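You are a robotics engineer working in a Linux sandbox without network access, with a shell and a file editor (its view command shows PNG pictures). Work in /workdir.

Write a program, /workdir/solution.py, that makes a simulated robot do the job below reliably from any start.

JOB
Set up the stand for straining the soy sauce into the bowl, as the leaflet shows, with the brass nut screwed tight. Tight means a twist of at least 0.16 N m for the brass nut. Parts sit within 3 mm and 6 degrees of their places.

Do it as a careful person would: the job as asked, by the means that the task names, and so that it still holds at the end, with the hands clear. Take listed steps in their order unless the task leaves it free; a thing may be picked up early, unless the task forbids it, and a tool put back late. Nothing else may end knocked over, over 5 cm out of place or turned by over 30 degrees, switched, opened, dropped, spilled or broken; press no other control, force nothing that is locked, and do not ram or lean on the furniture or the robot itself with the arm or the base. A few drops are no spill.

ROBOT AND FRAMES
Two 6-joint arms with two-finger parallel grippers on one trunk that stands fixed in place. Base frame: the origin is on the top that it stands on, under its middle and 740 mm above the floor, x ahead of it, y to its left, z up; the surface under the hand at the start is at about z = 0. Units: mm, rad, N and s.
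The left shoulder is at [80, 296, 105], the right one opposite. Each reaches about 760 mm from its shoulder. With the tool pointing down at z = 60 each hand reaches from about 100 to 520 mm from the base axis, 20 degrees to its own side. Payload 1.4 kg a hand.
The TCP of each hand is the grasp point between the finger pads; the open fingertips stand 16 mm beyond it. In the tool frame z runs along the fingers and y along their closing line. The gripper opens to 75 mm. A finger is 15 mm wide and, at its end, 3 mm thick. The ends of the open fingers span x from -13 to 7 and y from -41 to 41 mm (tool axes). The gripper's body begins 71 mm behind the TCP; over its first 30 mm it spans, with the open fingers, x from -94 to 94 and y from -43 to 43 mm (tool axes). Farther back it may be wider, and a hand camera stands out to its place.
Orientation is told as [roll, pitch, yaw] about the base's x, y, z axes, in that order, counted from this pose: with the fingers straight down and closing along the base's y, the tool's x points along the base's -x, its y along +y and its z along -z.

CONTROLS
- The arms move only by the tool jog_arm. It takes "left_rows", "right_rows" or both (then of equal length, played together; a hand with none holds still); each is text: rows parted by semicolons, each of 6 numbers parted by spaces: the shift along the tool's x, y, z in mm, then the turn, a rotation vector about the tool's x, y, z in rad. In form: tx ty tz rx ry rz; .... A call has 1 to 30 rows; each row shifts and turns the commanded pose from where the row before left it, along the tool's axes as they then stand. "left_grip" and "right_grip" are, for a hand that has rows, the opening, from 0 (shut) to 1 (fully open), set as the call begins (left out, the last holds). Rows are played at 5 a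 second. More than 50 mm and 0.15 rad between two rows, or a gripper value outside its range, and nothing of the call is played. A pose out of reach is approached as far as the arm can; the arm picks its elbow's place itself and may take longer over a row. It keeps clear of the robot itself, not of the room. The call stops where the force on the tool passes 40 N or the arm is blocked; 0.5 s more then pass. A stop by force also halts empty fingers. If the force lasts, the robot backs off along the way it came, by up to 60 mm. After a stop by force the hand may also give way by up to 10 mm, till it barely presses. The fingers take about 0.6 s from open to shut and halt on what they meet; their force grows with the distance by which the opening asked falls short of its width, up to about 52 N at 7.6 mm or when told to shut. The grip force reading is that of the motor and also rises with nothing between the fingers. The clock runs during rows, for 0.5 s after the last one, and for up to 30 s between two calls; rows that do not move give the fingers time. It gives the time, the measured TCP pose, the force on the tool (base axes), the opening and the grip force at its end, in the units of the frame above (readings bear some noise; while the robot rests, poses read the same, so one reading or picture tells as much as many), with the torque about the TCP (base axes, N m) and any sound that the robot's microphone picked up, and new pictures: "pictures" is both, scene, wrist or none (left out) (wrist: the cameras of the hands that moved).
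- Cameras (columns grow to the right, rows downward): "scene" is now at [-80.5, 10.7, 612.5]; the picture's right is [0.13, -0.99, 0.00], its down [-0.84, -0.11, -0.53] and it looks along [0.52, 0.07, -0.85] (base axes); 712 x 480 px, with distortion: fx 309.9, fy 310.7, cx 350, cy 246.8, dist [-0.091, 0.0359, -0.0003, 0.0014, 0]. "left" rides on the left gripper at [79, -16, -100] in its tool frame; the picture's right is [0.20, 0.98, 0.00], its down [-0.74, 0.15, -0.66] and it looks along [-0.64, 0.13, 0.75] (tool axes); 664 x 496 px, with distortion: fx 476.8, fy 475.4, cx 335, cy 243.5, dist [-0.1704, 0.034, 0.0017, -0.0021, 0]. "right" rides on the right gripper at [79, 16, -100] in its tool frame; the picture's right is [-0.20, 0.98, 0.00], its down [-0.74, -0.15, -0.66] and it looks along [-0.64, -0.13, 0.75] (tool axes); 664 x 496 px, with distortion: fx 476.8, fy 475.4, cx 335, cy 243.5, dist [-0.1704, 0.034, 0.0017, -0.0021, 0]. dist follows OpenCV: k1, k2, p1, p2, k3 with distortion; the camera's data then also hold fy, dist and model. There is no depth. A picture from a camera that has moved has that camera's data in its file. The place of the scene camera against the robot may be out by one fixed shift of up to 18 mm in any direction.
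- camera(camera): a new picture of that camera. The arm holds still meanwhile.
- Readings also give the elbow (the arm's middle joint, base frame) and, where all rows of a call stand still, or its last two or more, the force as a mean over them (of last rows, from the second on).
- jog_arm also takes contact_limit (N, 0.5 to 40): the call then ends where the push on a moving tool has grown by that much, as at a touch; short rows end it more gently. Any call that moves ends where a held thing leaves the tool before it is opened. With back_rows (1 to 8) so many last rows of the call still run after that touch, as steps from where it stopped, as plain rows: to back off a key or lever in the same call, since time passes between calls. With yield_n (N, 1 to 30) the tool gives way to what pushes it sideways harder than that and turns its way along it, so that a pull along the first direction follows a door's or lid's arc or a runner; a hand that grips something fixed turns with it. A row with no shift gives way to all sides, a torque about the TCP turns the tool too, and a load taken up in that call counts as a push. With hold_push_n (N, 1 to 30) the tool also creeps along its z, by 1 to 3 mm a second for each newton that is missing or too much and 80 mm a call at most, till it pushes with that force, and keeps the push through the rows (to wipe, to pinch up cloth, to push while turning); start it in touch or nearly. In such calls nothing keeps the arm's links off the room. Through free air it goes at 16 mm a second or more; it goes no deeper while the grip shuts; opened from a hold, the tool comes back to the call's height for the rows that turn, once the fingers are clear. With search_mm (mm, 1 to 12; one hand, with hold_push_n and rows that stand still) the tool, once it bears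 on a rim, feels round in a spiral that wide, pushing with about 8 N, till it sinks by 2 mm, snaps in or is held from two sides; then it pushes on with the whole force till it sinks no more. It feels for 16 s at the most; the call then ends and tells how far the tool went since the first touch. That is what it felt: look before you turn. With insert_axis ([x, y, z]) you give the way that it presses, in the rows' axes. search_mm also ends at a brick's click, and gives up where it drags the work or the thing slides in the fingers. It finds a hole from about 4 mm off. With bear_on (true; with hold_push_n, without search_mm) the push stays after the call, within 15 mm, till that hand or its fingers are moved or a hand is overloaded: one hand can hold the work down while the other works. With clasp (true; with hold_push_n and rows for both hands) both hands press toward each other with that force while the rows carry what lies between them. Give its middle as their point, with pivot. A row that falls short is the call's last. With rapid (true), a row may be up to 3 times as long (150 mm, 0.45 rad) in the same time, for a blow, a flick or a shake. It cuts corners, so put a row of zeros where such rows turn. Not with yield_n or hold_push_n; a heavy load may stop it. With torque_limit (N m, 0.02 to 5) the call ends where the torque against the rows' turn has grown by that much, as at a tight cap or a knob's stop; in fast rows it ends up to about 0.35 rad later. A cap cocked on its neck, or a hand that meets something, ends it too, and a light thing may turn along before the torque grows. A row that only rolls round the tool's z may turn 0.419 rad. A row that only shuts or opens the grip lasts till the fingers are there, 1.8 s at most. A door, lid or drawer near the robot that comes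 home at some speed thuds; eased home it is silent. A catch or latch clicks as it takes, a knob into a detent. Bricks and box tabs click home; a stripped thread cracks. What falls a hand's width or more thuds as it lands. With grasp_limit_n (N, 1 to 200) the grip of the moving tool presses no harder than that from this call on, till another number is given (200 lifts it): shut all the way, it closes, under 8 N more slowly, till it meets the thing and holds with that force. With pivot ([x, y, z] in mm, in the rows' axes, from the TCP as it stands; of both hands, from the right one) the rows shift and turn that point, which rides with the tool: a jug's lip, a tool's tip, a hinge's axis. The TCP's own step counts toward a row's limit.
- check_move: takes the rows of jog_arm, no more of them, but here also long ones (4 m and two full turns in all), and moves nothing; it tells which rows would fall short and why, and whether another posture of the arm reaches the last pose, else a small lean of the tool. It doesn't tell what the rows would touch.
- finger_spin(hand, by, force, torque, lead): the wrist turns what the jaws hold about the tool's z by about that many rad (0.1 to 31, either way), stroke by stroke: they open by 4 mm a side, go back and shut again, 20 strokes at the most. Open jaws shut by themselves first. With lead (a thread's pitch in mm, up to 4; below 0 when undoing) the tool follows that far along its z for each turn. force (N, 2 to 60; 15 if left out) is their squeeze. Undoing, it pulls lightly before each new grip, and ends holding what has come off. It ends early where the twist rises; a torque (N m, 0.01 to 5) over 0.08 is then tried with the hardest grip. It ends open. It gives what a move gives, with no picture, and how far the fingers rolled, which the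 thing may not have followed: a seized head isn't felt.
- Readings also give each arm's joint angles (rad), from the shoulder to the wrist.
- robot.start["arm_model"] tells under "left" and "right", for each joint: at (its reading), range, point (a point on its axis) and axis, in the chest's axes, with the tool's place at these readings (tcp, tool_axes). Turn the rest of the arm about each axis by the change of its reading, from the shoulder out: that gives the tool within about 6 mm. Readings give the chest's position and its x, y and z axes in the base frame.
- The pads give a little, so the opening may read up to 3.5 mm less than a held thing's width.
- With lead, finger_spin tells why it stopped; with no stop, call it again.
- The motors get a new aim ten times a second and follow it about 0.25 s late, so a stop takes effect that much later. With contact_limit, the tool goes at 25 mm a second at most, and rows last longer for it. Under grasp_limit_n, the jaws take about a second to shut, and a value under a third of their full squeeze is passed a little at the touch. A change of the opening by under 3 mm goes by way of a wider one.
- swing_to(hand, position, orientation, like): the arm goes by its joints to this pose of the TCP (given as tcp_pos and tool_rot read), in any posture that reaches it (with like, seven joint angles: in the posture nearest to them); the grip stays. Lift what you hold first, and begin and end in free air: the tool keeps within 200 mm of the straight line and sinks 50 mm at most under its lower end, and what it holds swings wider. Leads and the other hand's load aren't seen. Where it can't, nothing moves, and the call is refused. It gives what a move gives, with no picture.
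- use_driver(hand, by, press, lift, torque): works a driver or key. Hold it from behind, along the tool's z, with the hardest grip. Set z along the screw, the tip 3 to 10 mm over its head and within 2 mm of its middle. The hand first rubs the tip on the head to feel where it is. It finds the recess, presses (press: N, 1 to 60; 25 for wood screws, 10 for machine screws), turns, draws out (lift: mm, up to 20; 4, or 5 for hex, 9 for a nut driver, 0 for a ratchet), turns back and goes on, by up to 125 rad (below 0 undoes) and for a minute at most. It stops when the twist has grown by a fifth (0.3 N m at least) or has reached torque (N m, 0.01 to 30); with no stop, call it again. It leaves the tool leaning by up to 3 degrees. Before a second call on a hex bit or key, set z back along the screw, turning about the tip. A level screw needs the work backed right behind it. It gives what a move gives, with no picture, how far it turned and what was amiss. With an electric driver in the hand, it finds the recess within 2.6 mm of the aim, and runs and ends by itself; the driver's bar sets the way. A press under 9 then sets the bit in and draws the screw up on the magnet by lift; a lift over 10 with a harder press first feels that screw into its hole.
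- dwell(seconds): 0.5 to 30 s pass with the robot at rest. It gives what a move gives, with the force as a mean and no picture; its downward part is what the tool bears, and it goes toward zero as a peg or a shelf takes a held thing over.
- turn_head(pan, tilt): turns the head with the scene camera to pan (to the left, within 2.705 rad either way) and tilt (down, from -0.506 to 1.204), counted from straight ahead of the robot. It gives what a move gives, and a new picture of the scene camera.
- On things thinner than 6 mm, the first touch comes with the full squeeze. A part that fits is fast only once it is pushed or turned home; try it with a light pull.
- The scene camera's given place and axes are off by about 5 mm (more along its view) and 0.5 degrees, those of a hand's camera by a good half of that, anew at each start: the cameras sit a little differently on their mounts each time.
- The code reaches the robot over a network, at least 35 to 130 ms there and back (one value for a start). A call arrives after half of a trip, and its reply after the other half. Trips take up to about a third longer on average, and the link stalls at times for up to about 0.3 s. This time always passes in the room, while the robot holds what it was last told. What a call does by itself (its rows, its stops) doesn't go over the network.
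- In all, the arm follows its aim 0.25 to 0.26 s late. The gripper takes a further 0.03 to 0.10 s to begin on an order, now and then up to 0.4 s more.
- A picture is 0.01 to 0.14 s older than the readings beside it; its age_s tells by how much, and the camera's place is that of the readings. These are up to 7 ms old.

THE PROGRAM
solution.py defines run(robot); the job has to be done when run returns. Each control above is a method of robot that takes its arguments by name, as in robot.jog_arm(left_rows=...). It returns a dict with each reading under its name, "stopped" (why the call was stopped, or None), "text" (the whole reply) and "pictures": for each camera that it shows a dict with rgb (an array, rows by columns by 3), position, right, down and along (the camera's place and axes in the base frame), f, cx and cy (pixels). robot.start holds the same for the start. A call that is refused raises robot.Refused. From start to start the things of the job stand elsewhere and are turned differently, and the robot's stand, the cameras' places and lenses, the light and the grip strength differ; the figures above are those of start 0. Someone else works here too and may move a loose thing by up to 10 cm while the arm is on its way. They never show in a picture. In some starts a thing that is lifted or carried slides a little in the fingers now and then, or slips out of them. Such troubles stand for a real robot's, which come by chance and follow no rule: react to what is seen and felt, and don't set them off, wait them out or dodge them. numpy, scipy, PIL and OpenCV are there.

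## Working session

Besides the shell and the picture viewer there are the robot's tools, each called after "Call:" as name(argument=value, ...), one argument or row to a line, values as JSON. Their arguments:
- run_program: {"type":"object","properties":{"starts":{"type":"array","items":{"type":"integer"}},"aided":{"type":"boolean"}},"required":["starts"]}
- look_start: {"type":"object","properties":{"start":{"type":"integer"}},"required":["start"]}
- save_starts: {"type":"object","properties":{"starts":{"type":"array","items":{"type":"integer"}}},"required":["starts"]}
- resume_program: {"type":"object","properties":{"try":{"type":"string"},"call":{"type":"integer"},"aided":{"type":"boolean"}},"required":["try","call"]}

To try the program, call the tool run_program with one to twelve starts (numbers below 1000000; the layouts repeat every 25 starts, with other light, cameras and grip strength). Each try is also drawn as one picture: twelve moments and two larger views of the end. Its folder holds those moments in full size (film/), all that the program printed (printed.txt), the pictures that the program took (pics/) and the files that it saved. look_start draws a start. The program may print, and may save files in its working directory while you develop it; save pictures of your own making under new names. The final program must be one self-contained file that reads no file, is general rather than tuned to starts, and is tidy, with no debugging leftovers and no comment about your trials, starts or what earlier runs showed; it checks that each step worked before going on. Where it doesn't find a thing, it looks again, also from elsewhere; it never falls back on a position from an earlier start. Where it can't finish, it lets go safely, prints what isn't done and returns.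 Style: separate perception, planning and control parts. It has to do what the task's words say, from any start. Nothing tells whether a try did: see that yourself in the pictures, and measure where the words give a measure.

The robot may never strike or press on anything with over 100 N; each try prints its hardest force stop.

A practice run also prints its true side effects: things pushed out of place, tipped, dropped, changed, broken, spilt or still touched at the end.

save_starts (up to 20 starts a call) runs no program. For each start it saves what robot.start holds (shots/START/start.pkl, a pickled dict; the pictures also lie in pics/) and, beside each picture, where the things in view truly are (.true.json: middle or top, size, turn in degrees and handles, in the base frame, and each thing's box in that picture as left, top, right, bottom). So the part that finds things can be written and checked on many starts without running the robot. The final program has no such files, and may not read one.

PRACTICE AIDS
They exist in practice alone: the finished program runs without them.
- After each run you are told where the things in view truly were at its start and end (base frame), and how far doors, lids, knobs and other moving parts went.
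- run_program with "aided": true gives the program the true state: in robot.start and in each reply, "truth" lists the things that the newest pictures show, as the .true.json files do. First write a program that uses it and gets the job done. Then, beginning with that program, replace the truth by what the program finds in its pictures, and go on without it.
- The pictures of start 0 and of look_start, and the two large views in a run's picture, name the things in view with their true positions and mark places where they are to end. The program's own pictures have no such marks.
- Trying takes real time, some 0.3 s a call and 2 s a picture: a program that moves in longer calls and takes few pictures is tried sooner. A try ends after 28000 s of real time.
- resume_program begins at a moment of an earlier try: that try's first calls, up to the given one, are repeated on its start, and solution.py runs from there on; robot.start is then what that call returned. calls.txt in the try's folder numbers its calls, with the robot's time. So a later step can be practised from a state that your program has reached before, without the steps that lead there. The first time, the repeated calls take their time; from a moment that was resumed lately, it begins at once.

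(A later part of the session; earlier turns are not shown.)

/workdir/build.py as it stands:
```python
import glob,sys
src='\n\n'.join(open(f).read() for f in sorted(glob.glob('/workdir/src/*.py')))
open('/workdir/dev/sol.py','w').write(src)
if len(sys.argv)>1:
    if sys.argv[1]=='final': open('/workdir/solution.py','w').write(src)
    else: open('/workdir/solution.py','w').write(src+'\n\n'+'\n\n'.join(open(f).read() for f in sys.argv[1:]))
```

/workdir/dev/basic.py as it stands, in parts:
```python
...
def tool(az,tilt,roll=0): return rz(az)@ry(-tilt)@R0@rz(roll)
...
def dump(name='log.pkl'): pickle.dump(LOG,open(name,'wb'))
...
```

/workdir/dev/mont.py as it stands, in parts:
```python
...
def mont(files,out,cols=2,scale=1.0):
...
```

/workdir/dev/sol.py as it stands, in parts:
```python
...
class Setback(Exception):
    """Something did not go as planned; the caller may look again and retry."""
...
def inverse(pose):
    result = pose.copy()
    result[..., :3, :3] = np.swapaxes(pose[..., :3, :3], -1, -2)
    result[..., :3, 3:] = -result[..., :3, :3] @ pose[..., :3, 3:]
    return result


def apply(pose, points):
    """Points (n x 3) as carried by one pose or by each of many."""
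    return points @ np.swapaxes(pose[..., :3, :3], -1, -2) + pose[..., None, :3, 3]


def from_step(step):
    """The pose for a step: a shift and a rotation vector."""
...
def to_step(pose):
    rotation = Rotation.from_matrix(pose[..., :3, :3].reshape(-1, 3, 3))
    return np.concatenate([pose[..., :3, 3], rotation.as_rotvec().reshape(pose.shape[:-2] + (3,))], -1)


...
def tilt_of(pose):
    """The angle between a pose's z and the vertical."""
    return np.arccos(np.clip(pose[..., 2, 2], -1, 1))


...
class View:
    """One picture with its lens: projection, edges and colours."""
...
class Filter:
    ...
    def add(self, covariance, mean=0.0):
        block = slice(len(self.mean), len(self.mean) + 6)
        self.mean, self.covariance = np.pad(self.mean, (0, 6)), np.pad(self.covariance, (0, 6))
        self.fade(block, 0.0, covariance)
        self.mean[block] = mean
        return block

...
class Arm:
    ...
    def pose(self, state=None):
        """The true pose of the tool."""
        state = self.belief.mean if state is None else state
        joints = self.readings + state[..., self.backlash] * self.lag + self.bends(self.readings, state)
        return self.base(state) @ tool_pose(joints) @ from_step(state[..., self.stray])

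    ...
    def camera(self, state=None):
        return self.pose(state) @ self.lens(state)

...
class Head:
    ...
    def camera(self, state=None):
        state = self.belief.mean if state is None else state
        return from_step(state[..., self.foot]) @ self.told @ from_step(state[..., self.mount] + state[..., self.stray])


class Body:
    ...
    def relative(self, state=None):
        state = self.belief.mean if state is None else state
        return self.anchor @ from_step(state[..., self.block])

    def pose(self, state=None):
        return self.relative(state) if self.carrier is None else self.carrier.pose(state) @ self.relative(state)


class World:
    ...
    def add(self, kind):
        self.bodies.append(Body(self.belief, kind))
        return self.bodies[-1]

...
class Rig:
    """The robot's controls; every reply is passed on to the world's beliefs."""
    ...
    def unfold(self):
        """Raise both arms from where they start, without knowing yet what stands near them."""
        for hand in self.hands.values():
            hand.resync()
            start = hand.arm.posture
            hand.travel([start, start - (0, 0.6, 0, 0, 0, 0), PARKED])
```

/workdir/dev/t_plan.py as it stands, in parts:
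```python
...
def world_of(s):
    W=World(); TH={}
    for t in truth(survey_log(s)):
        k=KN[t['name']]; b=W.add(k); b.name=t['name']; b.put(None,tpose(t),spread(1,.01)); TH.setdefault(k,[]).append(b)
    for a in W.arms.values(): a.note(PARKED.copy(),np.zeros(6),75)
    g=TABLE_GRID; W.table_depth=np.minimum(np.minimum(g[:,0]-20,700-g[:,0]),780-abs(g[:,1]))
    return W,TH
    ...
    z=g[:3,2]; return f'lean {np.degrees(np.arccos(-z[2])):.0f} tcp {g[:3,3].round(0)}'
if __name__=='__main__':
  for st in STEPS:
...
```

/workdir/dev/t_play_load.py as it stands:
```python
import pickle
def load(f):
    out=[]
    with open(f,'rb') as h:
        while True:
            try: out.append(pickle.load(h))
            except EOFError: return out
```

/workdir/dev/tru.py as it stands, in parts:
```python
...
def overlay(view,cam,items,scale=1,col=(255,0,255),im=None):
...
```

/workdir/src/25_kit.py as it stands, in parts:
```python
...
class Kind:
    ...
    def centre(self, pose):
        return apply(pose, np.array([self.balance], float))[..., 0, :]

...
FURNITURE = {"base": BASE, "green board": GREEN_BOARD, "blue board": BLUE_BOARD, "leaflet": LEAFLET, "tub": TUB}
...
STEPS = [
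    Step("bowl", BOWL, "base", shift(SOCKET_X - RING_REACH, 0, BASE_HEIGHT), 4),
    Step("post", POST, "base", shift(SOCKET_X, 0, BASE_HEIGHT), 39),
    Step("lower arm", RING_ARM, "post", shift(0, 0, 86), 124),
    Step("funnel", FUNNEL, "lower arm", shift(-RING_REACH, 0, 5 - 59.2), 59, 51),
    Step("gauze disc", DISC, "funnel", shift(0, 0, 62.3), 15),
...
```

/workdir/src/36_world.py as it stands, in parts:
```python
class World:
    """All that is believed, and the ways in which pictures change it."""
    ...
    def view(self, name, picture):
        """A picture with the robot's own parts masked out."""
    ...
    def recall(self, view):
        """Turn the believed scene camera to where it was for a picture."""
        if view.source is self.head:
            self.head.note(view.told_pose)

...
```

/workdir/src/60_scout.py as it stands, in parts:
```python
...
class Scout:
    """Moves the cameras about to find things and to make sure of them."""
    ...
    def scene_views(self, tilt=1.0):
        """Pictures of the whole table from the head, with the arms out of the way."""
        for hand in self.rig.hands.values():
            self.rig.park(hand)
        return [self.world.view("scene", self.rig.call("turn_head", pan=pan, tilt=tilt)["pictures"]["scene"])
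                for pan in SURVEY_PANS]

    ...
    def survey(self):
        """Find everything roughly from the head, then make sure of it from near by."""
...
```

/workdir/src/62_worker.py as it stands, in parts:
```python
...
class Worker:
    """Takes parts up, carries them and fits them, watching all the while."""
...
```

```bash
cd /workdir && ls runs/014_start0/pics | head -8; tail -3 runs/014_start0/calls.txt; cat > dev/x_dev.py <<'EOF'
# ---- development wrapper: logs, checkpoints
import pickle, time, traceback, io, sys
np.set_printoptions(precision=1, suppress=True, linewidth=200)
class D: n=0; log=None; rec=None; t=0; scout=None; t0=time.time(); pic=None; truth={}
def say(*a):
    if D.log is None: D.log=open('log.txt','w'); D.rec=open('rec.pkl','wb')
    print(f'[{D.n} {D.t:.0f}s]',*a,file=D.log,flush=True)
def nm(b): return next((k for k,v in D.scout.things.items() if v is b),'?')
def wrap(cls,name):
    def deco(f):
        old=getattr(cls,name); setattr(cls,name,lambda self,*a,**k: f(old,self,*a,**k))
    return deco
@wrap(Rig,'call')
def _(old,self,control,**k):
    r=old(self,control,**k); D.n+=1; D.t=r.get('t',D.t)
    if r.get('pictures'): D.pic=(D.n,list(r['pictures'])[0])
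    if r.get('stopped'): say('STOPPED',r['stopped'])
    for line in r.get('text','').split('\n'):
        if 'sound' in line.lower() or 'heard' in line.lower(): say('SOUND',line)
    if D.rec: pickle.dump(dict(k='call',n=D.n,control=control,args=k,rep={a:b for a,b in r.items() if a not in('pictures',)},cmd={s:h.command for s,h in self.hands.items()},post={s:h.arm.posture for s,h in self.hands.items()}),D.rec)
    return r
@wrap(World,'register')
def _(old,self,view,bodies,*a,**k):
    self.recall(view); c0=view.source.camera(); rel0={b:inverse(c0)@b.pose() for b in bodies}; t0=time.time()
    v=old(self,view,bodies,*a,**k); c1=view.source.camera()
    held=''
    for b in bodies:
        if isinstance(b.carrier,Arm) and b in v: held+=f' held {to_step(b.anchor@from_step(self.belief.mean[b.block])@inverse(b.anchor))*[1,1,1,1e3,1e3,1e3]}'
    say('  reg',D.pic,to_step(inverse(c0)@c1)*[1,1,1,1e3,1e3,1e3],f'{time.time()-t0:.1f}s',' '.join(f'{nm(b)[:7]}:{s:.2f}' for b,s in v.items()),held)
    pickle.dump(dict(k='reg',pic=D.pic,cam=c1,bodies=[(nm(b),b.pose()) for b in self.bodies],verdict={nm(b):s for b,s in v.items()},tools={s:(a.pose(),a.opening) for s,a in self.arms.items()}),D.rec); D.rec.flush()
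    return v
@wrap(World,'align_fingers')
def _(old,self,arm,p):
    s=old(self,arm,p); say('fingers',arm.side,f'{s:.2f}',self.belief.mean[arm.mount]*[1,1,1,1e3,1e3,1e3]); return s
@wrap(Scout,'note')
def _(old,self,name,kind,s):
    say('note',name,f'{s.score:.2f}',kind.centre(s.pose),f'tilt {tilt_of(s.pose):.2f}'); return old(self,name,kind,s)
def err(h,tool):
    p=h.arm.pose(); return np.r_[p[:3,3]-tool[:3,3],to_step(p@inverse(tool))[3:]*1e3]
@wrap(Hand,'glide')
def _(old,self,tool,*a,**k):
    d=tool[:3,3]-self.arm.pose()[:3,3]; old(self,tool,*a,**k); say('glide',self.side,d,'err',err(self,tool),'F',self.rig.reply[self.side+'_force'],self.arm.opening)
@wrap(Hand,'trim')
def _(old,self,tool,point,*a,**k):
    n=D.n; old(self,tool,point,*a,**k); say('trim',D.n-n,'err',(apply(self.arm.pose(),point[None])-apply(tool,point[None]))[0],err(self,tool)[3:],'learnt',self.learnt[0]*1e3,self.learnt[1]*1e3)
@wrap(Hand,'travel')
def _(old,self,c):
    old(self,c); say('travel',self.side,len(c),np.round(c[-1],2).tolist(),'short',(c[-1]-self.arm.posture)*1e3)
@wrap(Hand,'set_opening')
def _(old,self,o,**k):
    old(self,o,**k); say('opening',self.side,o,'->',self.arm.opening,self.rig.reply[self.side+'_gripper_force'])
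@wrap(Worker,'wiggle')
def _(old,self,h,tool,push):
    p=h.arm.pose(); old(self,h,tool,push); say('WIGGLE',push,err(h,p))
@wrap(Worker,'check_hold')
def _(old,self,h,w=None):
    old(self,h,w); p=h.arm.load; st=D.step; off=inverse(self.things[st.host].pose()@st.seat)@p.pose()
    g=inverse(p.relative()); say('hold',nm(p),'tcp',g[:3,3],'z',np.round(g[:3,2],2).tolist(),'| off',apply(off,np.array([(0,0,st.mouth)]))[0]-(0,0,st.mouth),off[:2,2]*1e3,f'yaw {np.arctan2(off[1,0],off[0,0])*1e3:.0f}')
@wrap(Worker,'seat_error')
def _(old,self,st):
    e=old(self,st); say('seat',st.part,f'{e[0]:.1f} mm {np.degrees(e[1]):.1f} deg'); return e
@wrap(Worker,'fit')
def _(old,self,st):
    D.step=st; say('=====',st.part); old(self,st); print(st.part,'done',D.n,f'{D.t:.0f}s real {time.time()-D.t0:.0f}s'); checkpoint(st.part.split()[0])
@wrap(Scout,'survey')
def _(old,self):
    D.scout=self; say('survey'); old(self); print('survey done',D.n,f'{D.t:.0f}s real {time.time()-D.t0:.0f}s'); checkpoint('survey')
_oi=Setback.__init__
def _si(self,*a): _oi(self,*a); say('SETBACK',*a)
Setback.__init__=_si
KINDS=[*FURNITURE.values(),*PART_KINDS.values()]
def checkpoint(tag):
    s=D.scout; W=s.world; ref=lambda c: None if c is None else c.side if isinstance(c,Arm) else nm(c)
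    pickle.dump(dict(n=D.n,mean=W.belief.mean,cov=W.belief.covariance,white=W.white,depth=W.table_depth,told=W.head.told,
        bodies=[(nm(b),KINDS.index(b.kind),ref(b.carrier),b.anchor,b.trusted) for b in W.bodies],
        arms={k:(a.readings,a.lag,a.opening,ref(a.load),a.looks) for k,a in W.arms.items()},
        hands={k:(h.command,h.way,h.learnt) for k,h in s.rig.hands.items()}),open(f'ck_{tag}.pkl','wb'))
    say('CHECKPOINT',tag,D.n)
def restore(robot,path):
    c=pickle.load(open(path,'rb')); W=World()
    class R0:
        start=robot.start if 'left_joint angles' in robot.start else robot.dwell(seconds=.5)
        def __getattr__(s,k): return getattr(robot,k)
    rig=Rig(R0(),W); s=D.scout=Scout(rig); D.n=c['n']+('left_joint angles' not in robot.start); say('restored',path)
    for name,k,_,_,_ in c['bodies']: s.things[name]=W.add(KINDS[k])
    get=lambda r: None if r is None else W.arms.get(r) or s.things[r]
    for name,_,car,anchor,tr in c['bodies']: b=s.things[name]; b.carrier,b.anchor,b.trusted=get(car),anchor,tr
    W.belief.mean,W.belief.covariance,W.white,W.table_depth,W.head.told=c['mean'],c['cov'],c['white'],c['depth'],c['told']
    for k,a in W.arms.items(): a.readings,a.lag,a.opening,l,a.looks=c['arms'][k]; a.load=get(l)
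    for k,h in rig.hands.items(): h.command,h.way,h.learnt=c['hands'][k]
    return rig,s
_run=run
def run(robot):
    try: (RUN if 'RUN' in globals() else _run)(robot)
    except BaseException as e:
        say(traceback.format_exc()); print(traceback.format_exc()[-600:])
EOF
cat > dev/show.py <<'EOF'
from tru import *
from t_play_load import load
import sys,os
KK={**FURNITURE,**PART_KINDS}
def pic(run,n,name):
    f=f'{run}/pics/{n:03d}_{name}'; j=json.load(open(f+'.json')); j['rgb']=cv2.imread(f+'.png')[...,::-1].copy(); return j
def rundir(t): return glob.glob(f'/workdir/runs/{t}*')[0]
def picmap(run,R):
    calls=[(r['n'],r['args'].get('camera','scene')) for r in R if r['k']=='call' and r['control'] in('camera','turn_head')]
    files=sorted((int(os.path.basename(f).split('_')[0]),os.path.basename(f)[:-4].split('_')[1]) for f in glob.glob(run+'/pics/*.png')); 
    return dict(zip(calls[::-1],files[::-1]))
if __name__=='__main__':
    run=rundir(sys.argv[1]); R=load(run+'/rec.pkl'); M=picmap(run,R); ims=[]; raw='raw' in sys.argv; zoom='zoom' in sys.argv
    for n in [int(a) for a in sys.argv[2:] if a.isdigit()]:
        key=[k for k in M if k[0]==n][0]; v=View(pic(run,*M[key])); rr=[r for r in R if r['k']=='reg' and r['pic'][0]==n]; sc=2 if zoom else 1
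        im=cv2.resize(v.rgb[...,::-1],None,fx=sc,fy=sc,interpolation=cv2.INTER_CUBIC)
        if rr and not raw: im=overlay(v,rr[-1]['cam'],[(KK[k].solid,p) for k,p in rr[-1]['bodies']],sc)
        if zoom: im=im[140:640,330:1000].copy()
        cv2.putText(im,str(key),(5,20),0,.6,(0,255,255),2); ims.append(im)
    mont(ims,'/workdir/view/m1.png',min(len(ims),2 if len(ims)<=4 else 3),1 if len(ims)<=4 else .8)
EOF
sed -i 's/    for a in W.arms.values(): a.note(PARKED.copy(),np.zeros(6),75)$/    for a in W.arms.values(): a.note(PARKED.copy(),np.zeros(6),75); a.looks=9/' dev/t_plan.py
cat > dev/x_a.py <<'EOF'
def RUN(robot):
    rig = Rig(robot, World()); scout = D.scout = Scout(rig); worker = Worker(scout); say('go')
    rig.unfold(); scout.survey()
    for step in STEPS[:7]:
        worker.fit(step)
EOF
python3 build.py dev/x_dev.py dev/x_a.py; cd dev; (OMP_NUM_THREADS=1 python3 t_plan.py 0 2 3 4 5 6 7 8 9 10 11 12 13 14 15 16 18 19 20 21 22 23 24 > /tmp/plan.txt 2>&1 &) ; sleep 20; cut -c1-200 /tmp/plan.txt | tail -12
```

```text
000_left.json
000_left.png
000_right.json
000_right.png
000_scene.json
000_scene.png
010_right.json
010_right.png
162 96.8 s camera
163 97.8 s jog_arm
164 97.8 s camera
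nut 324 0.0s
cup 3018 1.5s
basket 324 0.1s
== layout 0 [360.  70.]
  bowl       1.4s [28, 28]  l lean 31 tcp [20. 41. 35.] gap 12/12 az -30 q [-0.56 -0.08  2.16  0.5   0.02 -0.33] r23 wit 2.8 d275 el68 x64 r2 back2
  post       0.8s [160, 105]  l lean 66 tcp [ -2.   0. 171.] gap 12/12 az 0 q [-0.78 -0.03  1.74  0.38  0.69 -0.38] r23 wit 1.0 d275 el35 x62 r2 back3
  lower arm  1.0s [37, 20]  l lean 48 tcp [-4. -0. 37.] gap 12/6 az 0 q [-0.7   0.25  1.07  1.12  0.5  -0.52] r23 wit 1.0 d220 el6 x82 r2 back3
  funnel     1.5s [24, 21]  r lean 66 tcp [ 9. -0. 76.] gap 12/7 az 60 q [ 0.9  -0.1   2.02  0.05  0.13 -0.06] r24 wit 0.8 d220 el15 x101 r2 back2
  gauze disc 1.4s [64, 43]  r lean 42 tcp [ 2.  4. 27.] gap 12/7 az 60 q [ 0.93  0.19  1.56  0.64  0.08 -0.09] r23 wit 0.7 d220 el15 x81 r3 back2
  spacer     6.9s [28, 24]  l lean 18 tcp [ 0.  2. 23.] gap 6/6 az -60 q [-1.18  0.26  1.8   0.76  0.04 -0.13] r25 back2 REGRASP l lean 45 tcp [ 0.  6. 21.] gap 5/10 az -0 q [-0.69  0.26  1.09  1.12  
  upper arm  0.8s [51, 51]  l lean 48 tcp [-3.  0. 31.] gap 12/12 az 0 q [-0.7   0.24  1.1   1.08  0.5  -0.51] r23 wit 1.0 d220 el6 x82 r2 back2
  nut        1.1s [40, 31]  l lean 42 tcp [ 5.  1. 21.] gap 6/9 az -30 q [-0.56  0.21  1.15  1.04  0.02 -0.03] r23 stroke [-1.48] wit 0.7 d220 el6 x67 r2 back2
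```

Call:
run_program(
  starts=[0],
  aided=true,
)

```text
start 0: the program ran to its end; ended at 225 s after 125 calls; force stops 0; side effects: none; picture: runs/015_start0/film.png
truly, at the start (base frame, mm): catch bowl middle [133.0, -111.0, 21.0], turned -105.0 degrees; square post middle [450.0, 235.0, 113.0], turned -90.0 degrees; ring arm middle [359.0, 466.0, 29.0], turned 22.0 degrees; steel funnel middle [465.0, -66.0, 47.0], turned 143.0 degrees; gauze disc middle [451.0, -296.0, 24.0], turned 18.0 degrees; red spacer middle [496.0, 170.0, 10.0], turned -70.0 degrees; ring arm middle [363.0, 315.0, 30.0], turned -90.0 degrees; strainer cup middle [280.0, -116.0, 30.0], turned 90.0 degrees; seed basket middle [240.0, -355.0, 17.0], turned -18.0 degrees; brass nut middle [240.0, 325.0, 17.0], turned 39.0 degrees; teal t-shirt middle [437.0, -435.0, 41.0]; blue board middle [365.0, -180.0, 16.0], turned -90.0 degrees; green board middle [365.0, 320.0, 17.0], turned -90.0 degrees; washing tub middle [445.0, -440.0, 35.0], turned 0.0 degrees; slate base middle [360.0, 70.0, 30.0], turned -90.0 degrees; blue straining cloth middle [591.0, 332.0, 15.0]
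truly, at the end (base frame, mm): catch bowl middle [326.0, 71.0, 41.0], turned -78.0 degrees; square post middle [430.0, 70.0, 125.0], turned -90.0 degrees; ring arm middle [359.0, 466.0, 29.0], turned 22.0 degrees; steel funnel middle [465.0, -66.0, 47.0], turned 143.0 degrees; gauze disc middle [451.0, -296.0, 24.0], turned 18.0 degrees; red spacer middle [496.0, 170.0, 10.0], turned -70.0 degrees; ring arm middle [363.0, 315.0, 30.0], turned -90.0 degrees; strainer cup middle [280.0, -116.0, 30.0], turned 90.0 degrees; seed basket middle [240.0, -355.0, 17.0], turned -18.0 degrees; brass nut middle [240.0, 325.0, 17.0], turned 39.0 degrees; slate base middle [360.0, 70.0, 30.0], turned -90.0 degrees; blue board middle [365.0, -180.0, 16.0], turned -90.0 degrees; straining stand leaflet middle [620.0, -120.0, 133.0], turned -90.0 degrees; green board middle [365.0, 320.0, 17.0], turned -90.0 degrees; blue straining cloth middle [591.0, 332.0, 15.0]; teal t-shirt middle [437.0, -435.0, 41.0]
survey done 40 99s real 129s
bowl done 76 153s real 237s
_
    D.step=st; say('=====',st.part); old(self,st); print(st.part,'done',D.n,f'{D.t:.0f}s real {time.time()-D.t0:.0f}s'); checkpoint(st.part.split()[0])
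                                     ~~~^^^^^^^^^
  File "solution.py", line 2160, in fit
    self.check_seat(step, [each.side for each in (hand, witness) if each])
    ~~~~~~~~~~~~~~~^^^^^^^^^^^^^^^^^^^^^^^^^^^^^^^^^^^^^^^^^^^^^^^^^^^^^^^
  File "solution.py", line 2140, in check_seat
    raise Setback(f"it lies {distance:.1f} mm and {np.degrees(angle):.0f} degrees off its seat")
<run_path>.Setback: it lies 3.5 mm and 2 degrees off its seat
```

```bash
cd /workdir; cut -c1-220 runs/015_start0/log.txt | head -190
```

```text
[0 0s] go
[2 5s] travel left 3 [0.0, -0.6, 1.45, 0.7, 0.0, 0.0] short [-0.6  5.2 -4.   3.1 -5.4 -2.5]
[4 10s] travel right 3 [0.0, -0.6, 1.45, 0.7, 0.0, 0.0] short [ 4.5  3.4 -5.2  4.8  8.2  0.1]
[4 10s] survey
[5 11s] opening left 25.0 -> 25.4 0.0
[6 11s] fingers left 0.85 [-2.   0.3 -1.7 -0.   0.8  1.7]
[7 12s] opening left 75.0 -> 75.1 0.1
[8 12s] fingers left 0.85 [-2.   0.4 -1.4  0.1  0.7  2.4]
[9 14s] opening right 25.0 -> 25.6 0.0
[10 14s] fingers right 0.85 [ 0.4 -1.1  0.1  0.8  3.5  1.6]
[11 16s] opening right 75.0 -> 74.5 0.1
[12 16s] fingers right 0.81 [ 0.5 -1.2  0.8  0.6  3.4  1.7]
[15 20s] note base 1.30 [355.8  73.4  -0. ] tilt 0.00
[15 20s] note green board 1.17 [361.6 321.5  -0. ] tilt 0.00
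[15 20s] note blue board 1.28 [ 357.3 -177.9   -0. ] tilt 0.00
[15 20s] note leaflet 1.01 [ 615.5 -119.9   -4.4] tilt 0.00
[15 20s] note tub 0.83 [ 439.6 -439.8   -0.1] tilt 0.00
[15 20s]   reg (15, 'scene') [ 3.   1.8  5.6 -0.4 -2.4  1.7] 0.2s base:0.84 green b:0.80 blue bo:0.89 leaflet:0.88 
[15 20s]   reg (15, 'scene') [ 0.8 -1.   0.8  2.5 -2.6  0.5] 0.1s base:0.86 green b:0.74 blue bo:0.84 leaflet:0.86 
[15 20s]   reg (15, 'scene') [ 1.  -1.5  0.2  1.3 -2.   0.1] 0.1s base:0.85 green b:0.79 blue bo:0.85 leaflet:0.80 
[15 20s] note post 1.00 [446.6 236.6  92.7] tilt 0.00
[15 20s] note bowl 1.35 [ 128.7 -105.6   16.1] tilt 0.06
[15 20s] note spacer 1.05 [491.7 171.    8.8] tilt 0.03
[15 20s] note gauze disc 0.99 [ 441.8 -293.5   14.4] tilt 0.04
[15 20s] note nut 0.97 [236.5 326.3  18.4] tilt 0.06
[15 20s] note basket 1.17 [ 233.2 -351.2   11.4] tilt 0.10
[15 20s] note lower arm 1.47 [384.7 316.8  18.6] tilt 0.01
[15 20s] note upper arm 1.23 [353.8 494.8   9.7] tilt 0.05
[15 20s] note cup 1.10 [ 275.1 -137.7   28.9] tilt 0.04
[15 20s] note funnel 0.98 [468.3 -64.5  51.8] tilt 0.02
[16 37s] travel left 2 [-0.07, -0.45, 1.89, 1.27, -0.72, -1.5] short [ 4.7  2.1 -1.4  6.2 -5.3  5. ]
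[17 37s]   reg (17, 'left') [  18.8    2.   -10.9    7.8 -103.3   40.7] 0.8s base:0.90 green b:0.79 blue bo:0.87 leaflet:0.96 
[18 40s] travel left 2 [0.83, -0.53, 2.3, 1.24, -0.78, -0.76] short [ 5.5  1.7 -1.  26.3 -1.5  7.2]
[19 40s]   reg (19, 'left') [ 1.   2.6  1.7 -8.7 -1.2  7.2] 0.5s green b:0.87 
[20 46s] travel left 2 [0.0, -0.6, 1.45, 0.7, 0.0, 0.0] short [-1.6  5.9 -2.4  8.5  2.8 -0.3]
[21 51s] travel right 2 [0.63, 0.04, 1.39, 1.26, 0.51, 1.48] short [ 3.1  0.1  3.5 -2.4  1.5  4.4]
[22 51s]   reg (22, 'right') [ -2.7 -11.2   3.1 -54.1  16.5   1.6] 0.7s base:0.85 green b:0.85 blue bo:0.86 
[23 55s] travel right 2 [-0.58, -0.49, 2.4, 1.23, 0.98, 0.29] short [-5.7  0.   2.  -0.4  7.9 -9.1]
[24 55s]   reg (24, 'right') [ 1.4  3.3 -0.3 15.   1.4 14.8] 0.5s blue bo:0.70 leaflet:1.00 
[25 60s] travel right 2 [0.0, -0.6, 1.45, 0.7, 0.0, 0.0] short [ 1.1  1.2  4.3  2.9 -1.3 -3.2]
[27 69s] travel right 2 [-1.41, 0.15, 2.23, 1.44, 0.7, 1.52] short [-1.3 -1.1 -4.6  1.6 -0.2  3.7]
[28 69s]   reg (28, 'right') [-2.8  1.5 -0.1 -0.5 -1.3  2.1] 0.5s base:0.81 green b:0.72 blue bo:0.91 
[28 69s] note basket 1.39 [ 235.2 -354.8   16.1] tilt 0.01
[28 69s]   reg (28, 'right') [-0. -0.  0. -0. -0. -0.] 0.1s basket:0.95 
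[29 76s] travel right 3 [-0.48, -0.53, 2.52, 0.5, 0.74, 1.16] short [ 3.1 -1.2  2.2 -3.4 -8.5  7.9]
[30 76s]   reg (30, 'right') [ 0.2  0.3  0.7  0.3 -1.9 -0.4] 0.4s blue bo:0.87 leaflet:1.00 
[30 76s] note gauze disc 1.33 [ 448.5 -296.8   13.7] tilt 0.01
[30 76s]   reg (30, 'right') [-0.   0.  -0.1 -0.1 -0.   0. ] 0.1s gauze d:0.88 
[31 80s] travel right 2 [-0.08, -0.47, 2.35, 1.11, 0.83, 0.65] short [ 1.8 -1.7  1.6  0.5  0.7 -5.5]
[32 80s]   reg (32, 'right') [ 1.2 -0.8 -0.  -3.1 -2.2 -0.4] 0.5s base:0.76 blue bo:0.72 leaflet:1.00 
[32 80s] note cup 0.97 [ 278.2 -139.6   30.6] tilt 0.02
[32 80s]   reg (32, 'right') [ 0.  0.  0. -0.  0.  0.] 0.2s cup:0.71 
[33 86s] travel left 2 [-0.86, -0.07, 2.3, 0.47, -0.82, -0.96] short [-2.6 -0.1 -1.9  2.9 -1.7  1.2]
[34 86s]   reg (34, 'left') [ 0.7 -0.8 -0.7  1.   3.7 -2.8] 0.5s blue bo:0.50 basket:0.88 cup:0.66 
[34 86s] note bowl 1.12 [ 128.9 -106.3   17.6] tilt 0.05
[34 86s]   reg (34, 'left') [-0.  -0.   0.  -0.1 -0.  -0. ] 0.1s bowl:0.66 
[35 90s] travel right 2 [-0.01, 0.11, 2.44, -0.23, 1.06, 0.94] short [  4.3  -2.6   0.6 -18.4   0.    8.5]
[36 90s]   reg (36, 'right') [-0.2 -0.9 -0.  -0.7 -3.9  2.1] 0.6s base:0.62 blue bo:0.78 leaflet:1.00 cup:0.82 
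[36 90s] note funnel 1.15 [464.5 -66.6  62.4] tilt 0.02
[36 90s]   reg (36, 'right') [-0.   0.  -0.1 -0.  -0.   0. ] 0.1s funnel:0.74 
[37 95s] travel left 2 [0.05, -0.19, 2.67, -0.22, -0.59, -1.39] short [-1.3 -0.4 -0.8  4.8  5.  -0.4]
[38 95s]   reg (38, 'left') [-0.1  0.9  1.7 -7.1 -3.9  1.7] 0.4s base:0.96 green b:0.81 leaflet:0.88 
[38 95s] note post 0.85 [454.  236.6  91.6] tilt 0.00
[38 95s]   reg (38, 'left') [-0.1  0.   0.1  0.2 -0.   0.1] 0.1s post:0.86 
[38 95s] note spacer 1.39 [499.7 170.    7.9] tilt 0.01
[38 95s]   reg (38, 'left') [ 0.  0. -0. -0.  0. -0.] 0.1s spacer:0.91 
[39 99s] travel left 2 [0.87, -0.66, 2.52, 1.02, -0.89, -0.73] short [ 2.6 -3.6  0.8 15.9 -0.2  4.9]
[40 99s]   reg (40, 'left') [-1.   0.1  0.6  0.7  0.6 -2.4] 0.5s green b:0.61 post:0.62 
[40 99s] note nut 1.17 [244.3 329.3  12.8] tilt 0.02
[40 99s]   reg (40, 'left') [-0.   0.   0.1  0.2 -0.2  0.1] 0.1s nut:0.75 
[40 99s] note lower arm 1.33 [389.9 316.9  20.8] tilt 0.00
[40 99s]   reg (40, 'left') [-0.  0.  0.  0. -0.  0.] 0.1s lower a:0.86 
[40 99s] note upper arm 1.18 [356.2 492.2  16.2] tilt 0.10
[40 99s]   reg (40, 'left') [-0.1  0.1  0.1  0.3 -0.   0.1] 0.1s upper a:0.82 
[40 99s] CHECKPOINT survey 40
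[40 99s] ===== bowl
[41 105s] travel right 2 [0.0, -0.6, 1.45, 0.7, 0.0, 0.0] short [ 2.1 -1.   7.1 -6.6 -6.7 -4.7]
[42 106s] opening left 22.0 -> 22.4 0.1
[43 112s] travel left 2 [-1.27, 0.01, 2.08, 0.52, 0.08, -0.48] short [-5.9 -3.3  4.5 -0.1  3.6 -6.2]
[44 112s]   reg (44, 'left') [-0.2  0.3  2.4  5.9 -0.8  7.3] 0.8s base:0.74 blue bo:0.76 leaflet:0.96 bowl:0.60 gauze d:0.70 basket:0.85 cup:0.75 funnel:0.65 
[45 114s] glide left [  4.4 -13.6 -24.3] err [-1.   0.2 -0.1 -2.7 -8.  -2.4] F [0.1, 0.8, 3.5] 22.4
[45 114s] trim 0 err [-1.   0.2 -0.1] [-2.7 -8.  -2.4] learnt [0. 0. 0. 0. 0. 0.] [0. 0. 0. 0. 0. 0.]
[46 114s]   reg (46, 'left') [-0.7  0.7  0.2  2.1  1.4 -2.6] 0.8s blue bo:0.79 bowl:0.52 gauze d:0.68 basket:0.89 cup:0.68 
[47 117s] glide left [  5.9  -9.4 -17.2] err [-1.7 -0.2 -0.4 -2.2 -4.7 -0.7] F [-2.6, 4.9, -1.9] 22.4
[50 120s] trim 3 err [-0.9  0.8  0. ] [ 2.9  3.8 -0.3] learnt [ 2.3  1.1 -0.1  1.3 -1.3 -4.4] [-1.5  0.6 -2.1  4.6 -2.6 -1.7]
[51 120s]   reg (51, 'left') [-0.9  0.1  0.6  0.8  0.2  1.6] 0.8s blue bo:0.74 bowl:0.46 basket:0.81 cup:0.70 
[51 120s] trim 0 err [-1.1 -0.3  0.2] [ 3.9  2.5 -1.3] learnt [ 2.3  1.1 -0.1  1.3 -1.3 -4.4] [-1.5  0.6 -2.1  4.6 -2.6 -1.7]
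[52 123s] opening left 0.0 -> 3.7 26.8
[53 124s] glide left [ 0.  0. 30.] err [-0.6 -0.5  1.1 -3.9  6.5  1.7] F [1.2, 1.2, -5.2] 3.7
[54 124s]   reg (54, 'left') [-0.3  0.   0.2 -0.6 -1.4  2.1] 1.0s blue bo:0.79 leaflet:0.99 bowl:0.51 basket:0.86 cup:0.67 funnel:0.58  held [  1.4   0.5   0.4 -25.3 -22.6 -25.2]
[54 124s] hold bowl tcp [30.2 34.  35.9] z [0.23, -0.45, -0.87] | off [-193.8 -182.7   10.5] [-21.6  43.8] yaw -23
[55 130s] travel left 3 [-0.52, -0.02, 2.11, 0.59, -0.04, -0.31] short [ 5.  -4.5 -3.9  0.1 -5.2  1.1]
[56 130s]   reg (56, 'left') [-0.5 -0.1  0.  -2.8 -1.9 -0.8] 1.1s base:0.80 green b:0.55 blue bo:0.79 post:0.80 bowl:0.59 spacer:0.86 funnel:0.76  held [ 0.5  0.7 -1.6 -2.5 12.6  4. ]
[56 130s] hold bowl tcp [30.4 32.6 34.9] z [0.23, -0.46, -0.86] | off [-3.5  1.3 16.3] [ 11.9 -10.7] yaw 518
[57 132s] opening right 75.0 -> 74.5 0.1
[58 138s] travel right 2 [0.5, 0.19, 1.82, 0.79, 0.81, 1.38] short [ 0.2 -1.3  2.4 -7.7  1.3  4.9]
[59 138s]   reg (59, 'right') [-0.8  0.7  0.2  1.1  2.9  0.3] 0.8s base:0.77 blue bo:0.79 bowl:0.64 spacer:0.88  held [ 0.7  0.8 -2.1 -5.6 13.   1.1]
[60 140s] glide left [ 3.4 -2.6 -4.2] err [-0.4  0.3 -0.7  2.1  2.9 -0. ] F [-0.9, -0.2, 2.6] 3.7
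[60 140s] trim 0 err [-0.5  0.4 -0.7] [ 2.1  2.9 -0. ] learnt [0. 0. 0. 0. 0. 0.] [0. 0. 0. 0. 0. 0.]
[61 140s]   reg (61, 'left') [-0.2 -0.1  0.3 -1.  -0.4 -0.9] 1.0s base:0.78 green b:0.52 blue bo:0.76 post:0.92 bowl:0.55 spacer:0.83 funnel:0.75  held [-0.   0.   0.4  2.  -0.4  3. ]
[62 140s]   reg (62, 'right') [-0.4  0.1  0.2  1.1  0.3  0.2] 0.2s base:0.73 blue bo:0.79 bowl:0.62 spacer:0.86  held [-0.1  0.1  0.2  0.9  0.1  2.4]
[62 140s] hold bowl tcp [30.4 32.3 34.8] z [0.23, -0.46, -0.86] | off [-0.2 -0.  11.3] [ 1.4 -0.8] yaw 521
[63 142s] glide left [-0.1 -0.  -3.2] err [ 0.2  0.2 -0.2 -3.   0.1  2.1] F [0.1, -0.8, 1.3] 3.7
[63 142s] trim 0 err [ 0.3  0.1 -0. ] [-3.   0.1  2.1] learnt [0. 0. 0. 0. 0. 0.] [0. 0. 0. 0. 0. 0.]
[64 142s]   reg (64, 'left') [ 0.1 -0.1 -0.   0.2 -0.5  1.4] 1.0s base:0.78 green b:0.58 blue bo:0.79 post:0.84 bowl:0.58 spacer:0.85 funnel:0.80  held [-0.5 -0.   0.4  7.4  1.7 12.9]
[65 142s]   reg (65, 'right') [-0.1  0.2 -0.   0.9  0.1  0.3] 0.2s base:0.75 blue bo:0.77 bowl:0.64 spacer:0.86  held [-0.4  0.1  0.1  6.8  3.  13.8]
[65 142s] hold bowl tcp [30.  32.5 34.7] z [0.24, -0.45, -0.86] | off [-0.3  0.2  8. ] [-0.2  1.2] yaw 509
[65 142s] trim 0 err [-0.1  0.3  0.4] [ -0.7  -0.  -14.5] learnt [0. 0. 0. 0. 0. 0.] [0. 0. 0. 0. 0. 0.]
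[66 145s] glide left [-0.5 -0.2 -5.5] err [ 1.   1.4  0.1 -2.2 -2.   2.8] F [0.0, 1.6, 1.2] 3.7
[67 145s]   reg (67, 'left') [-0.1 -0.2  0.1  1.   1.1 -0.1] 0.9s base:0.79 green b:0.61 blue bo:0.85 post:0.79 bowl:0.53 spacer:0.85 funnel:0.79  held [-0.5  0.   0.4  7.2  1.6 13. ]
[68 145s]   reg (68, 'right') [ 0.   0.2 -0.   0.2 -0.1  0.3] 0.2s base:0.76 blue bo:0.77 bowl:0.63 spacer:0.87  held [-0.8  0.   0.5  8.2  2.5 17.6]
[68 145s] hold bowl tcp [29.4 33.2 34.7] z [0.25, -0.45, -0.86] | off [1.2 1.1 2.3] [-2.4  0.8] yaw 508
[69 148s] glide left [-1.9 -1.1 -3.2] err [ 1.5  0.7  0.6 -3.7 -1.3  1.4] F [0.4, 2.3, 2.8] 3.7
[70 148s]   reg (70, 'left') [ 0.   0.3 -0.   0.3 -0.  -1. ] 0.9s base:0.81 green b:0.61 blue bo:0.85 post:0.81 bowl:0.50 spacer:0.84 funnel:0.81  held [  0.1   0.1  -1.7 -13.9  22.8  -6.2]
[71 148s]   reg (71, 'right') [ 0.2  0.1 -0.1  0.4  0.2 -0.1] 0.2s base:0.75 blue bo:0.76 bowl:0.65 spacer:0.86  held [ -0.1  -0.1  -1.3 -15.7  21.7  -9.9]
[71 148s] hold bowl tcp [29.7 32.7 33.5] z [0.25, -0.47, -0.84] | off [0.9 1.  0.8] [19.7 -9.6] yaw 538
[73 151s] opening left 22.0 -> 22.0 0.1
[74 153s] glide left [-21.6  13.8  42.9] err [ 0.7 -0.5  0.9 -2.6 -8.1 -1.4] F [-0.8, -0.6, -3.4] 22.0
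[75 153s]   reg (75, 'left') [-0.6  0.   0.2 -2.4 -1.  -0.4] 1.0s base:0.81 green b:0.76 blue bo:0.72 leaflet:1.00 post:0.88 bowl:0.70 spacer:0.85 funnel:0.78 
[76 153s]   reg (76, 'right') [-0.   0.   0.1 -0.2  0.1  0. ] 0.3s base:0.74 green b:0.67 blue bo:0.79 bowl:0.65 spacer:0.88 
[76 153s] seat bowl 1.2 mm 0.5 deg
[76 153s] CHECKPOINT bowl 76
[76 153s] ===== post
[77 160s] travel right 2 [0.0, -0.6, 1.45, 0.7, 0.0, 0.0] short [-1.5 -7.1 19.7  4.1  9.1 -1. ]
[78 162s] opening left 32.0 -> 32.0 0.1
[79 164s] travel left 2 [-0.3, -0.49, 2.44, -0.03, 0.29, -0.13] short [ 2.2  1.   1.6  0.4 -0.7 -6.6]
[80 164s]   reg (80, 'left') [-0.   1.1 -0.6  4.3 -2.   2.1] 0.5s leaflet:1.00 post:0.84 
[81 167s] glide left [30.8  0.4 -9.5] err [ 0.2 -0.3 -0.2  3.4 -7.1 -6.1] F [-5.2, -0.7, -1.8] 32.0
[81 167s] trim 0 err [ 0.2 -0.3 -0.2] [ 3.4 -7.1 -6.1] learnt [0. 0. 0. 0. 0. 0.] [0. 0. 0. 0. 0. 0.]
[82 167s]   reg (82, 'left') [ 0.1  0.2 -0.7  2.6 -0.8  1.6] 0.5s leaflet:1.00 post:0.89 
[83 169s] glide left [19.6  0.4 -5.3] err [ 0.6  0.3  1.3 -0.3 -5.3 -2.8] F [-4.7, -0.5, -1.7] 32.0
[83 169s] trim 0 err [0.6 0.3 1.3] [-0.3 -5.3 -2.8] learnt [0. 0. 0. 0. 0. 0.] [0. 0. 0. 0. 0. 0.]
[84 169s]   reg (84, 'left') [-0.4 -0.3 -0.4  0.3 -0.8 -0.9] 0.6s leaflet:0.99 post:0.93 
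[84 169s] trim 0 err [ 0.1 -0.4  0.9] [-0.4 -7.8 -2.5] learnt [0. 0. 0. 0. 0. 0.] [0. 0. 0. 0. 0. 0.]
[85 172s] opening left 0.0 -> 13.7 26.2
[86 174s] glide left [ 0.  0. 40.] err [  3.   -0.3  14.1 -16.5 -44.1  -4.4] F [-0.3, -1.3, -5.0] 13.6
[87 174s]   reg (87, 'left') [-0.4  0.4  0.2 -1.7 -1.4 -1.6] 0.6s leaflet:1.00 post:0.94  held [-0.1  0.2  0.8  7.  71.6 -3.6]
[87 174s] hold post tcp [ -1.9  -0.2 172.2] z [0.97, 0.0, -0.23] | off [ 22.1 161.4  43. ] [ 5.7 17.4] yaw -10
[88 178s] travel left 3 [-0.78, -0.07, 1.95, 0.06, 0.75, -0.28] short [-4.2  7.5  5.7 36.5 -5.5 -0.9]
[89 178s]   reg (89, 'left') [-0.1  0.  -0.   0.1  0.6 -1.4] 0.6s leaflet:1.00 post:0.91  held [-0.2  0.   0.2 -1.   7.8 -1.9]
[89 178s] hold post tcp [ -2.1  -0.2 172.1] z [0.97, 0.0, -0.22] | off [ 9.2 -5.2 65.7] [-30.3  35.4] yaw 12
[90 179s] opening right 75.0 -> 74.5 0.0
[91 184s] travel right 2 [0.3, 0.13, 2.28, -0.16, 1.01, 1.01] short [-0.5  1.9  2.1 -6.4  4.6  3.1]
[92 184s]   reg (92, 'right') [ 0.5 -0.6 -0.8 -1.9 -2.1 -0.8] 0.7s base:0.74 green b:0.62 leaflet:0.99 post:0.88 bowl:0.65 spacer:0.75 funnel:0.61  held [  0.4   0.1   0.3   4.  -27.1   2.6]
[93 187s] glide left [ -4.6  -1.4 -19.8] err [  2.    0.1  10.  -24.2 -26.6   5.4] F [-2.6, 4.6, -5.7] 13.6
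[97 191s] trim 4 err [ 6.6 -6.9  8.9] [-25.5 -27.4  -2.4] learnt [-0.7  6.2  3.1 14.1 -0.5 -3.1] [-2.3  1.9 12.3  4.2 -1.8  1.9]
[98 191s]   reg (98, 'left') [ 0.1 -0.3 -0.1  1.1  0.   0.5] 0.6s leaflet:0.97 post:0.90  held [-0.4 -0.1 -0.2 -5.  34.8 -5.5]
[99 191s]   reg (99, 'right') [ 0.1 -0.1 -0.   0.4 -0.2  0.6] 0.4s base:0.75 green b:0.65 leaflet:0.99 post:0.90 bowl:0.65 spacer:0.69 funnel:0.62  held [ 0.   0.   0.   1.4 -1.4 -0.7]
[99 191s] hold post tcp [ -2.1  -0.3 172.6] z [0.97, 0.01, -0.26] | off [ 7.1 -6.5 55.9] [-28.3  27.4] yaw -3
[100 193s] glide left [ -2.3   1.9 -12.7] err [  0.7   1.8   2.8   4.  -11.6   6.9] F [-0.2, -0.4, 1.4] 13.6
[104 197s] trim 4 err [-0.3 -0.8 -0.3] [ 0.8  1.  -4.7] learnt [-2.4  8.2  1.3 21.9 -9.1 -8.3] [-1.8 10.2 11.8 22.7 -8.   4.1]
[105 197s]   reg (105, 'left') [ 0.  -0.1 -0.1  0.7  0.3 -0.8] 0.6s leaflet:1.00 post:0.89  held [-0.5 -0.1 -0.2 -7.1 38.  -5.8]
[106 197s]   reg (106, 'right') [-0.   0.3  0.1 -0.5 -0.6  0.4] 0.4s base:0.71 green b:0.65 leaflet:0.98 post:0.86 bowl:0.65 spacer:0.65 funnel:0.62  held [ 0.3 -0.  -0.3 -1.7  2.7 -1.3]
[106 197s] hold post tcp [ -1.7  -0.3 172.8] z [0.97, 0.01, -0.26] | off [-1.  -0.7 42.3] [3.4 2.2] yaw -3
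[110 203s] trim 4 err [ 0.  -1.3  0.6] [-4.2 -1.9  0.6] learnt [ 0.8  7.6 -1.1 26.2 -8.5 -8.9] [-0.8 11.5  7.4 33.7 -3.7  0.2]
[111 204s] glide left [  0.2   0.6 -12.1] err [  0.9   1.3   5.3  -3.1 -14.2   7.6] F [-1.5, -0.7, 2.7] 13.6
[113 211s] WIGGLE 2.5 [ -3.2  -1.3 -14.3  17.9  49.5 -14.1]
[114 211s]   reg (114, 'left') [ 0.  -0.2 -0.   0.9  0.2 -0.6] 0.5s leaflet:1.00 post:0.84  held [ -0.5  -0.1   0.5  -4.1 -17.4  -9.5]
[115 211s]   reg (115, 'right') [ 0.1  0.1  0.   0.1  0.4 -0. ] 0.3s base:0.72 green b:0.67 leaflet:0.99 post:0.91 bowl:0.67 spacer:0.66 funnel:0.59  held [  0.4  -0.1   0.3   1.  -54.4  -4.8]
[115 211s] hold post tcp [ -1.8  -0.2 173.3] z [0.95, 0.01, -0.31] | off [ 1.5  1.5 21.1] [-19.5  -7.7] yaw -7
[116 214s] glide left [  1.7  -0.2 -22.1] err [  1.5   0.9   5.2  -3.5 -11.6   2.1] F [1.2, -1.0, 1.8] 13.6
[118 220s] WIGGLE 2.5 [-1.   0.2 -4.   2.4 20.3 -0.8]
[119 220s]   reg (119, 'left') [-0.   0.1  0.  -0.2 -0.  -0.8] 0.5s leaflet:1.00 post:0.87  held [-0.7 -0.   0.3  1.4 19.8 -0.6]
[120 220s]   reg (120, 'right') [-0.   0.1 -0.  -0.1 -0.4 -0.1] 0.2s base:0.72 green b:0.67 leaflet:0.98 post:0.88 bowl:0.64 spacer:0.73 funnel:0.59  held [ -0.1   0.    0.2   4.4 -11.1   3.5]
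[120 220s] hold post tcp [ -2.   -0.2 173.2] z [0.95, 0.01, -0.32] | off [1.3 1.4 0.3] [-3.6  1.2] yaw -4
[122 222s] opening left 32.0 -> 31.6 0.0
[123 224s] glide left [-47.3  -0.   16.3] err [-1.2  1.7 -7.7 25.7 29.2 -5.7] F [4.5, -3.4, 2.1] 31.6
[124 224s]   reg (124, 'left') [ 0.  -0.2 -0.   1.   0.  -0.4] 0.5s leaflet:1.00 post:0.83 
[125 224s]   reg (125, 'right') [ 0.1  0.   0.1  0.2  0.1 -0.2] 0.2s base:0.74 green b:0.65 leaflet:0.99 post:0.80 bowl:0.67 spacer:0.69 funnel:0.61 
[125 224s] seat post 3.5 mm 1.5 deg
[125 224s] SETBACK it lies 3.5 mm and 2 degrees off its seat
[125 224s] Traceback (most recent call last):
  File "solution.py", line 2276, in run
    try: (RUN if 'RUN' in globals() else _run)(robot)
         ~~~~~~~~~~~~~~~~~~~~~~~~~~~~~~~~~~~~~^^^^^^^
  File "solution.py", line 2285, in RUN
    worker.fit(step)
    ~~~~~~~~~~^^^^^^
  File "solution.py", line 2193, in <lambda>
    old=getattr(cls,name); setattr(cls,name,lambda self,*a,**k: f(old,self,*a,**k))
                                                                ~^^^^^^^^^^^^^^^^^
  File "solution.py", line 2246, in _
    D.step=st; say('=====',st.part); old(self,st); print(st.part,'done',D.n,f'{D.t:.0f}s real {time.time()-D.t0:.0f}s'); checkpoint(st.part.split()[0])
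                                     ~~~^^^^^^^^^
  File "solution.py", line 2160, in fit
    self.check_seat(step, [each.side for each in (hand, witness) if each])
    ~~~~~~~~~~~~~~~^^^^^^^^^^^^^^^^^^^^^^^^^^^^^^^^^^^^^^^^^^^^^^^^^^^^^^^
  File "solution.py", line 2140, in check_seat
    raise Setback(f"it lies {distance:.1f} mm and {np.degrees(angle):.0f} degrees off its seat")
<run_path>.Setback: it lies 3.5 mm and 2 degrees off its seat
```

View /workdir/runs/015_start0/film.png

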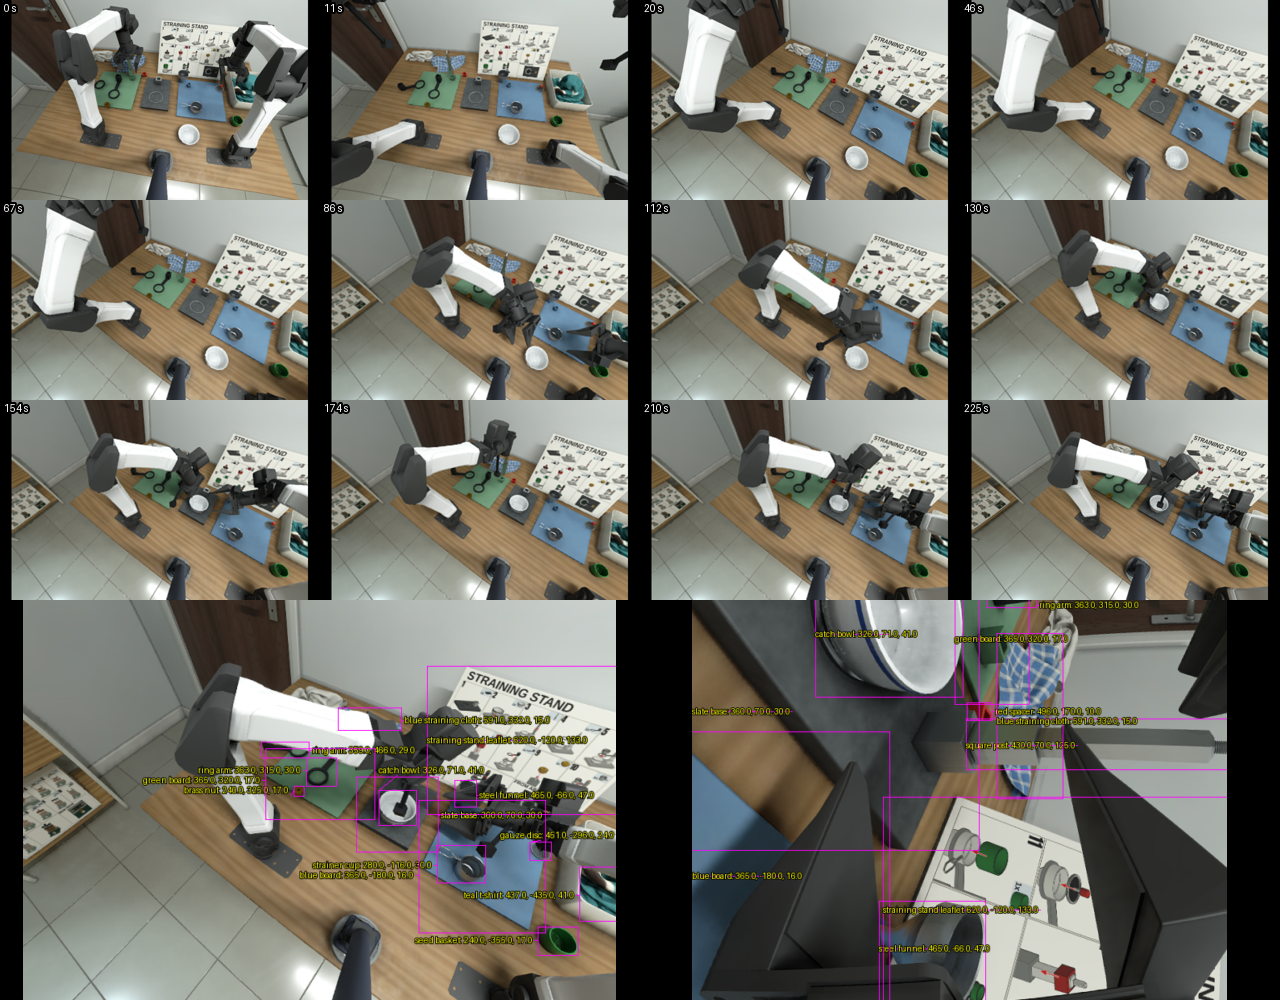

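```bash
cd /workdir/dev && ls ../runs/015_start0/pics/*.png | tail -3; python3 show.py 015_start0 119 120 124 125; grep -c . /tmp/plan.txt; grep -E "FAIL|REGRASP|NOWIT|missing|==" /tmp/plan.txt | awk '{ if ($1=="==") printf "\n%s ", $3; else {printf "[%s %s %s", $1,$2,$3; if ($0~/REGRASP/) printf " RG"; if ($0~/NOWIT/) printf " NOWIT"; if ($0~/FAIL/) {sub(/.*FAIL/," FAIL"); printf "%s",$0}; printf "] "} }'
```

```text
../runs/015_start0/pics/142_right.png
../runs/015_start0/pics/147_left.png
../runs/015_start0/pics/148_right.png
43

0 [spacer 6.9s [28, RG] [cup 7.3s [84, RG] 
2 [W,TH=world_of(s); N={'base':TH[BASE][0]}; print('==] 
```

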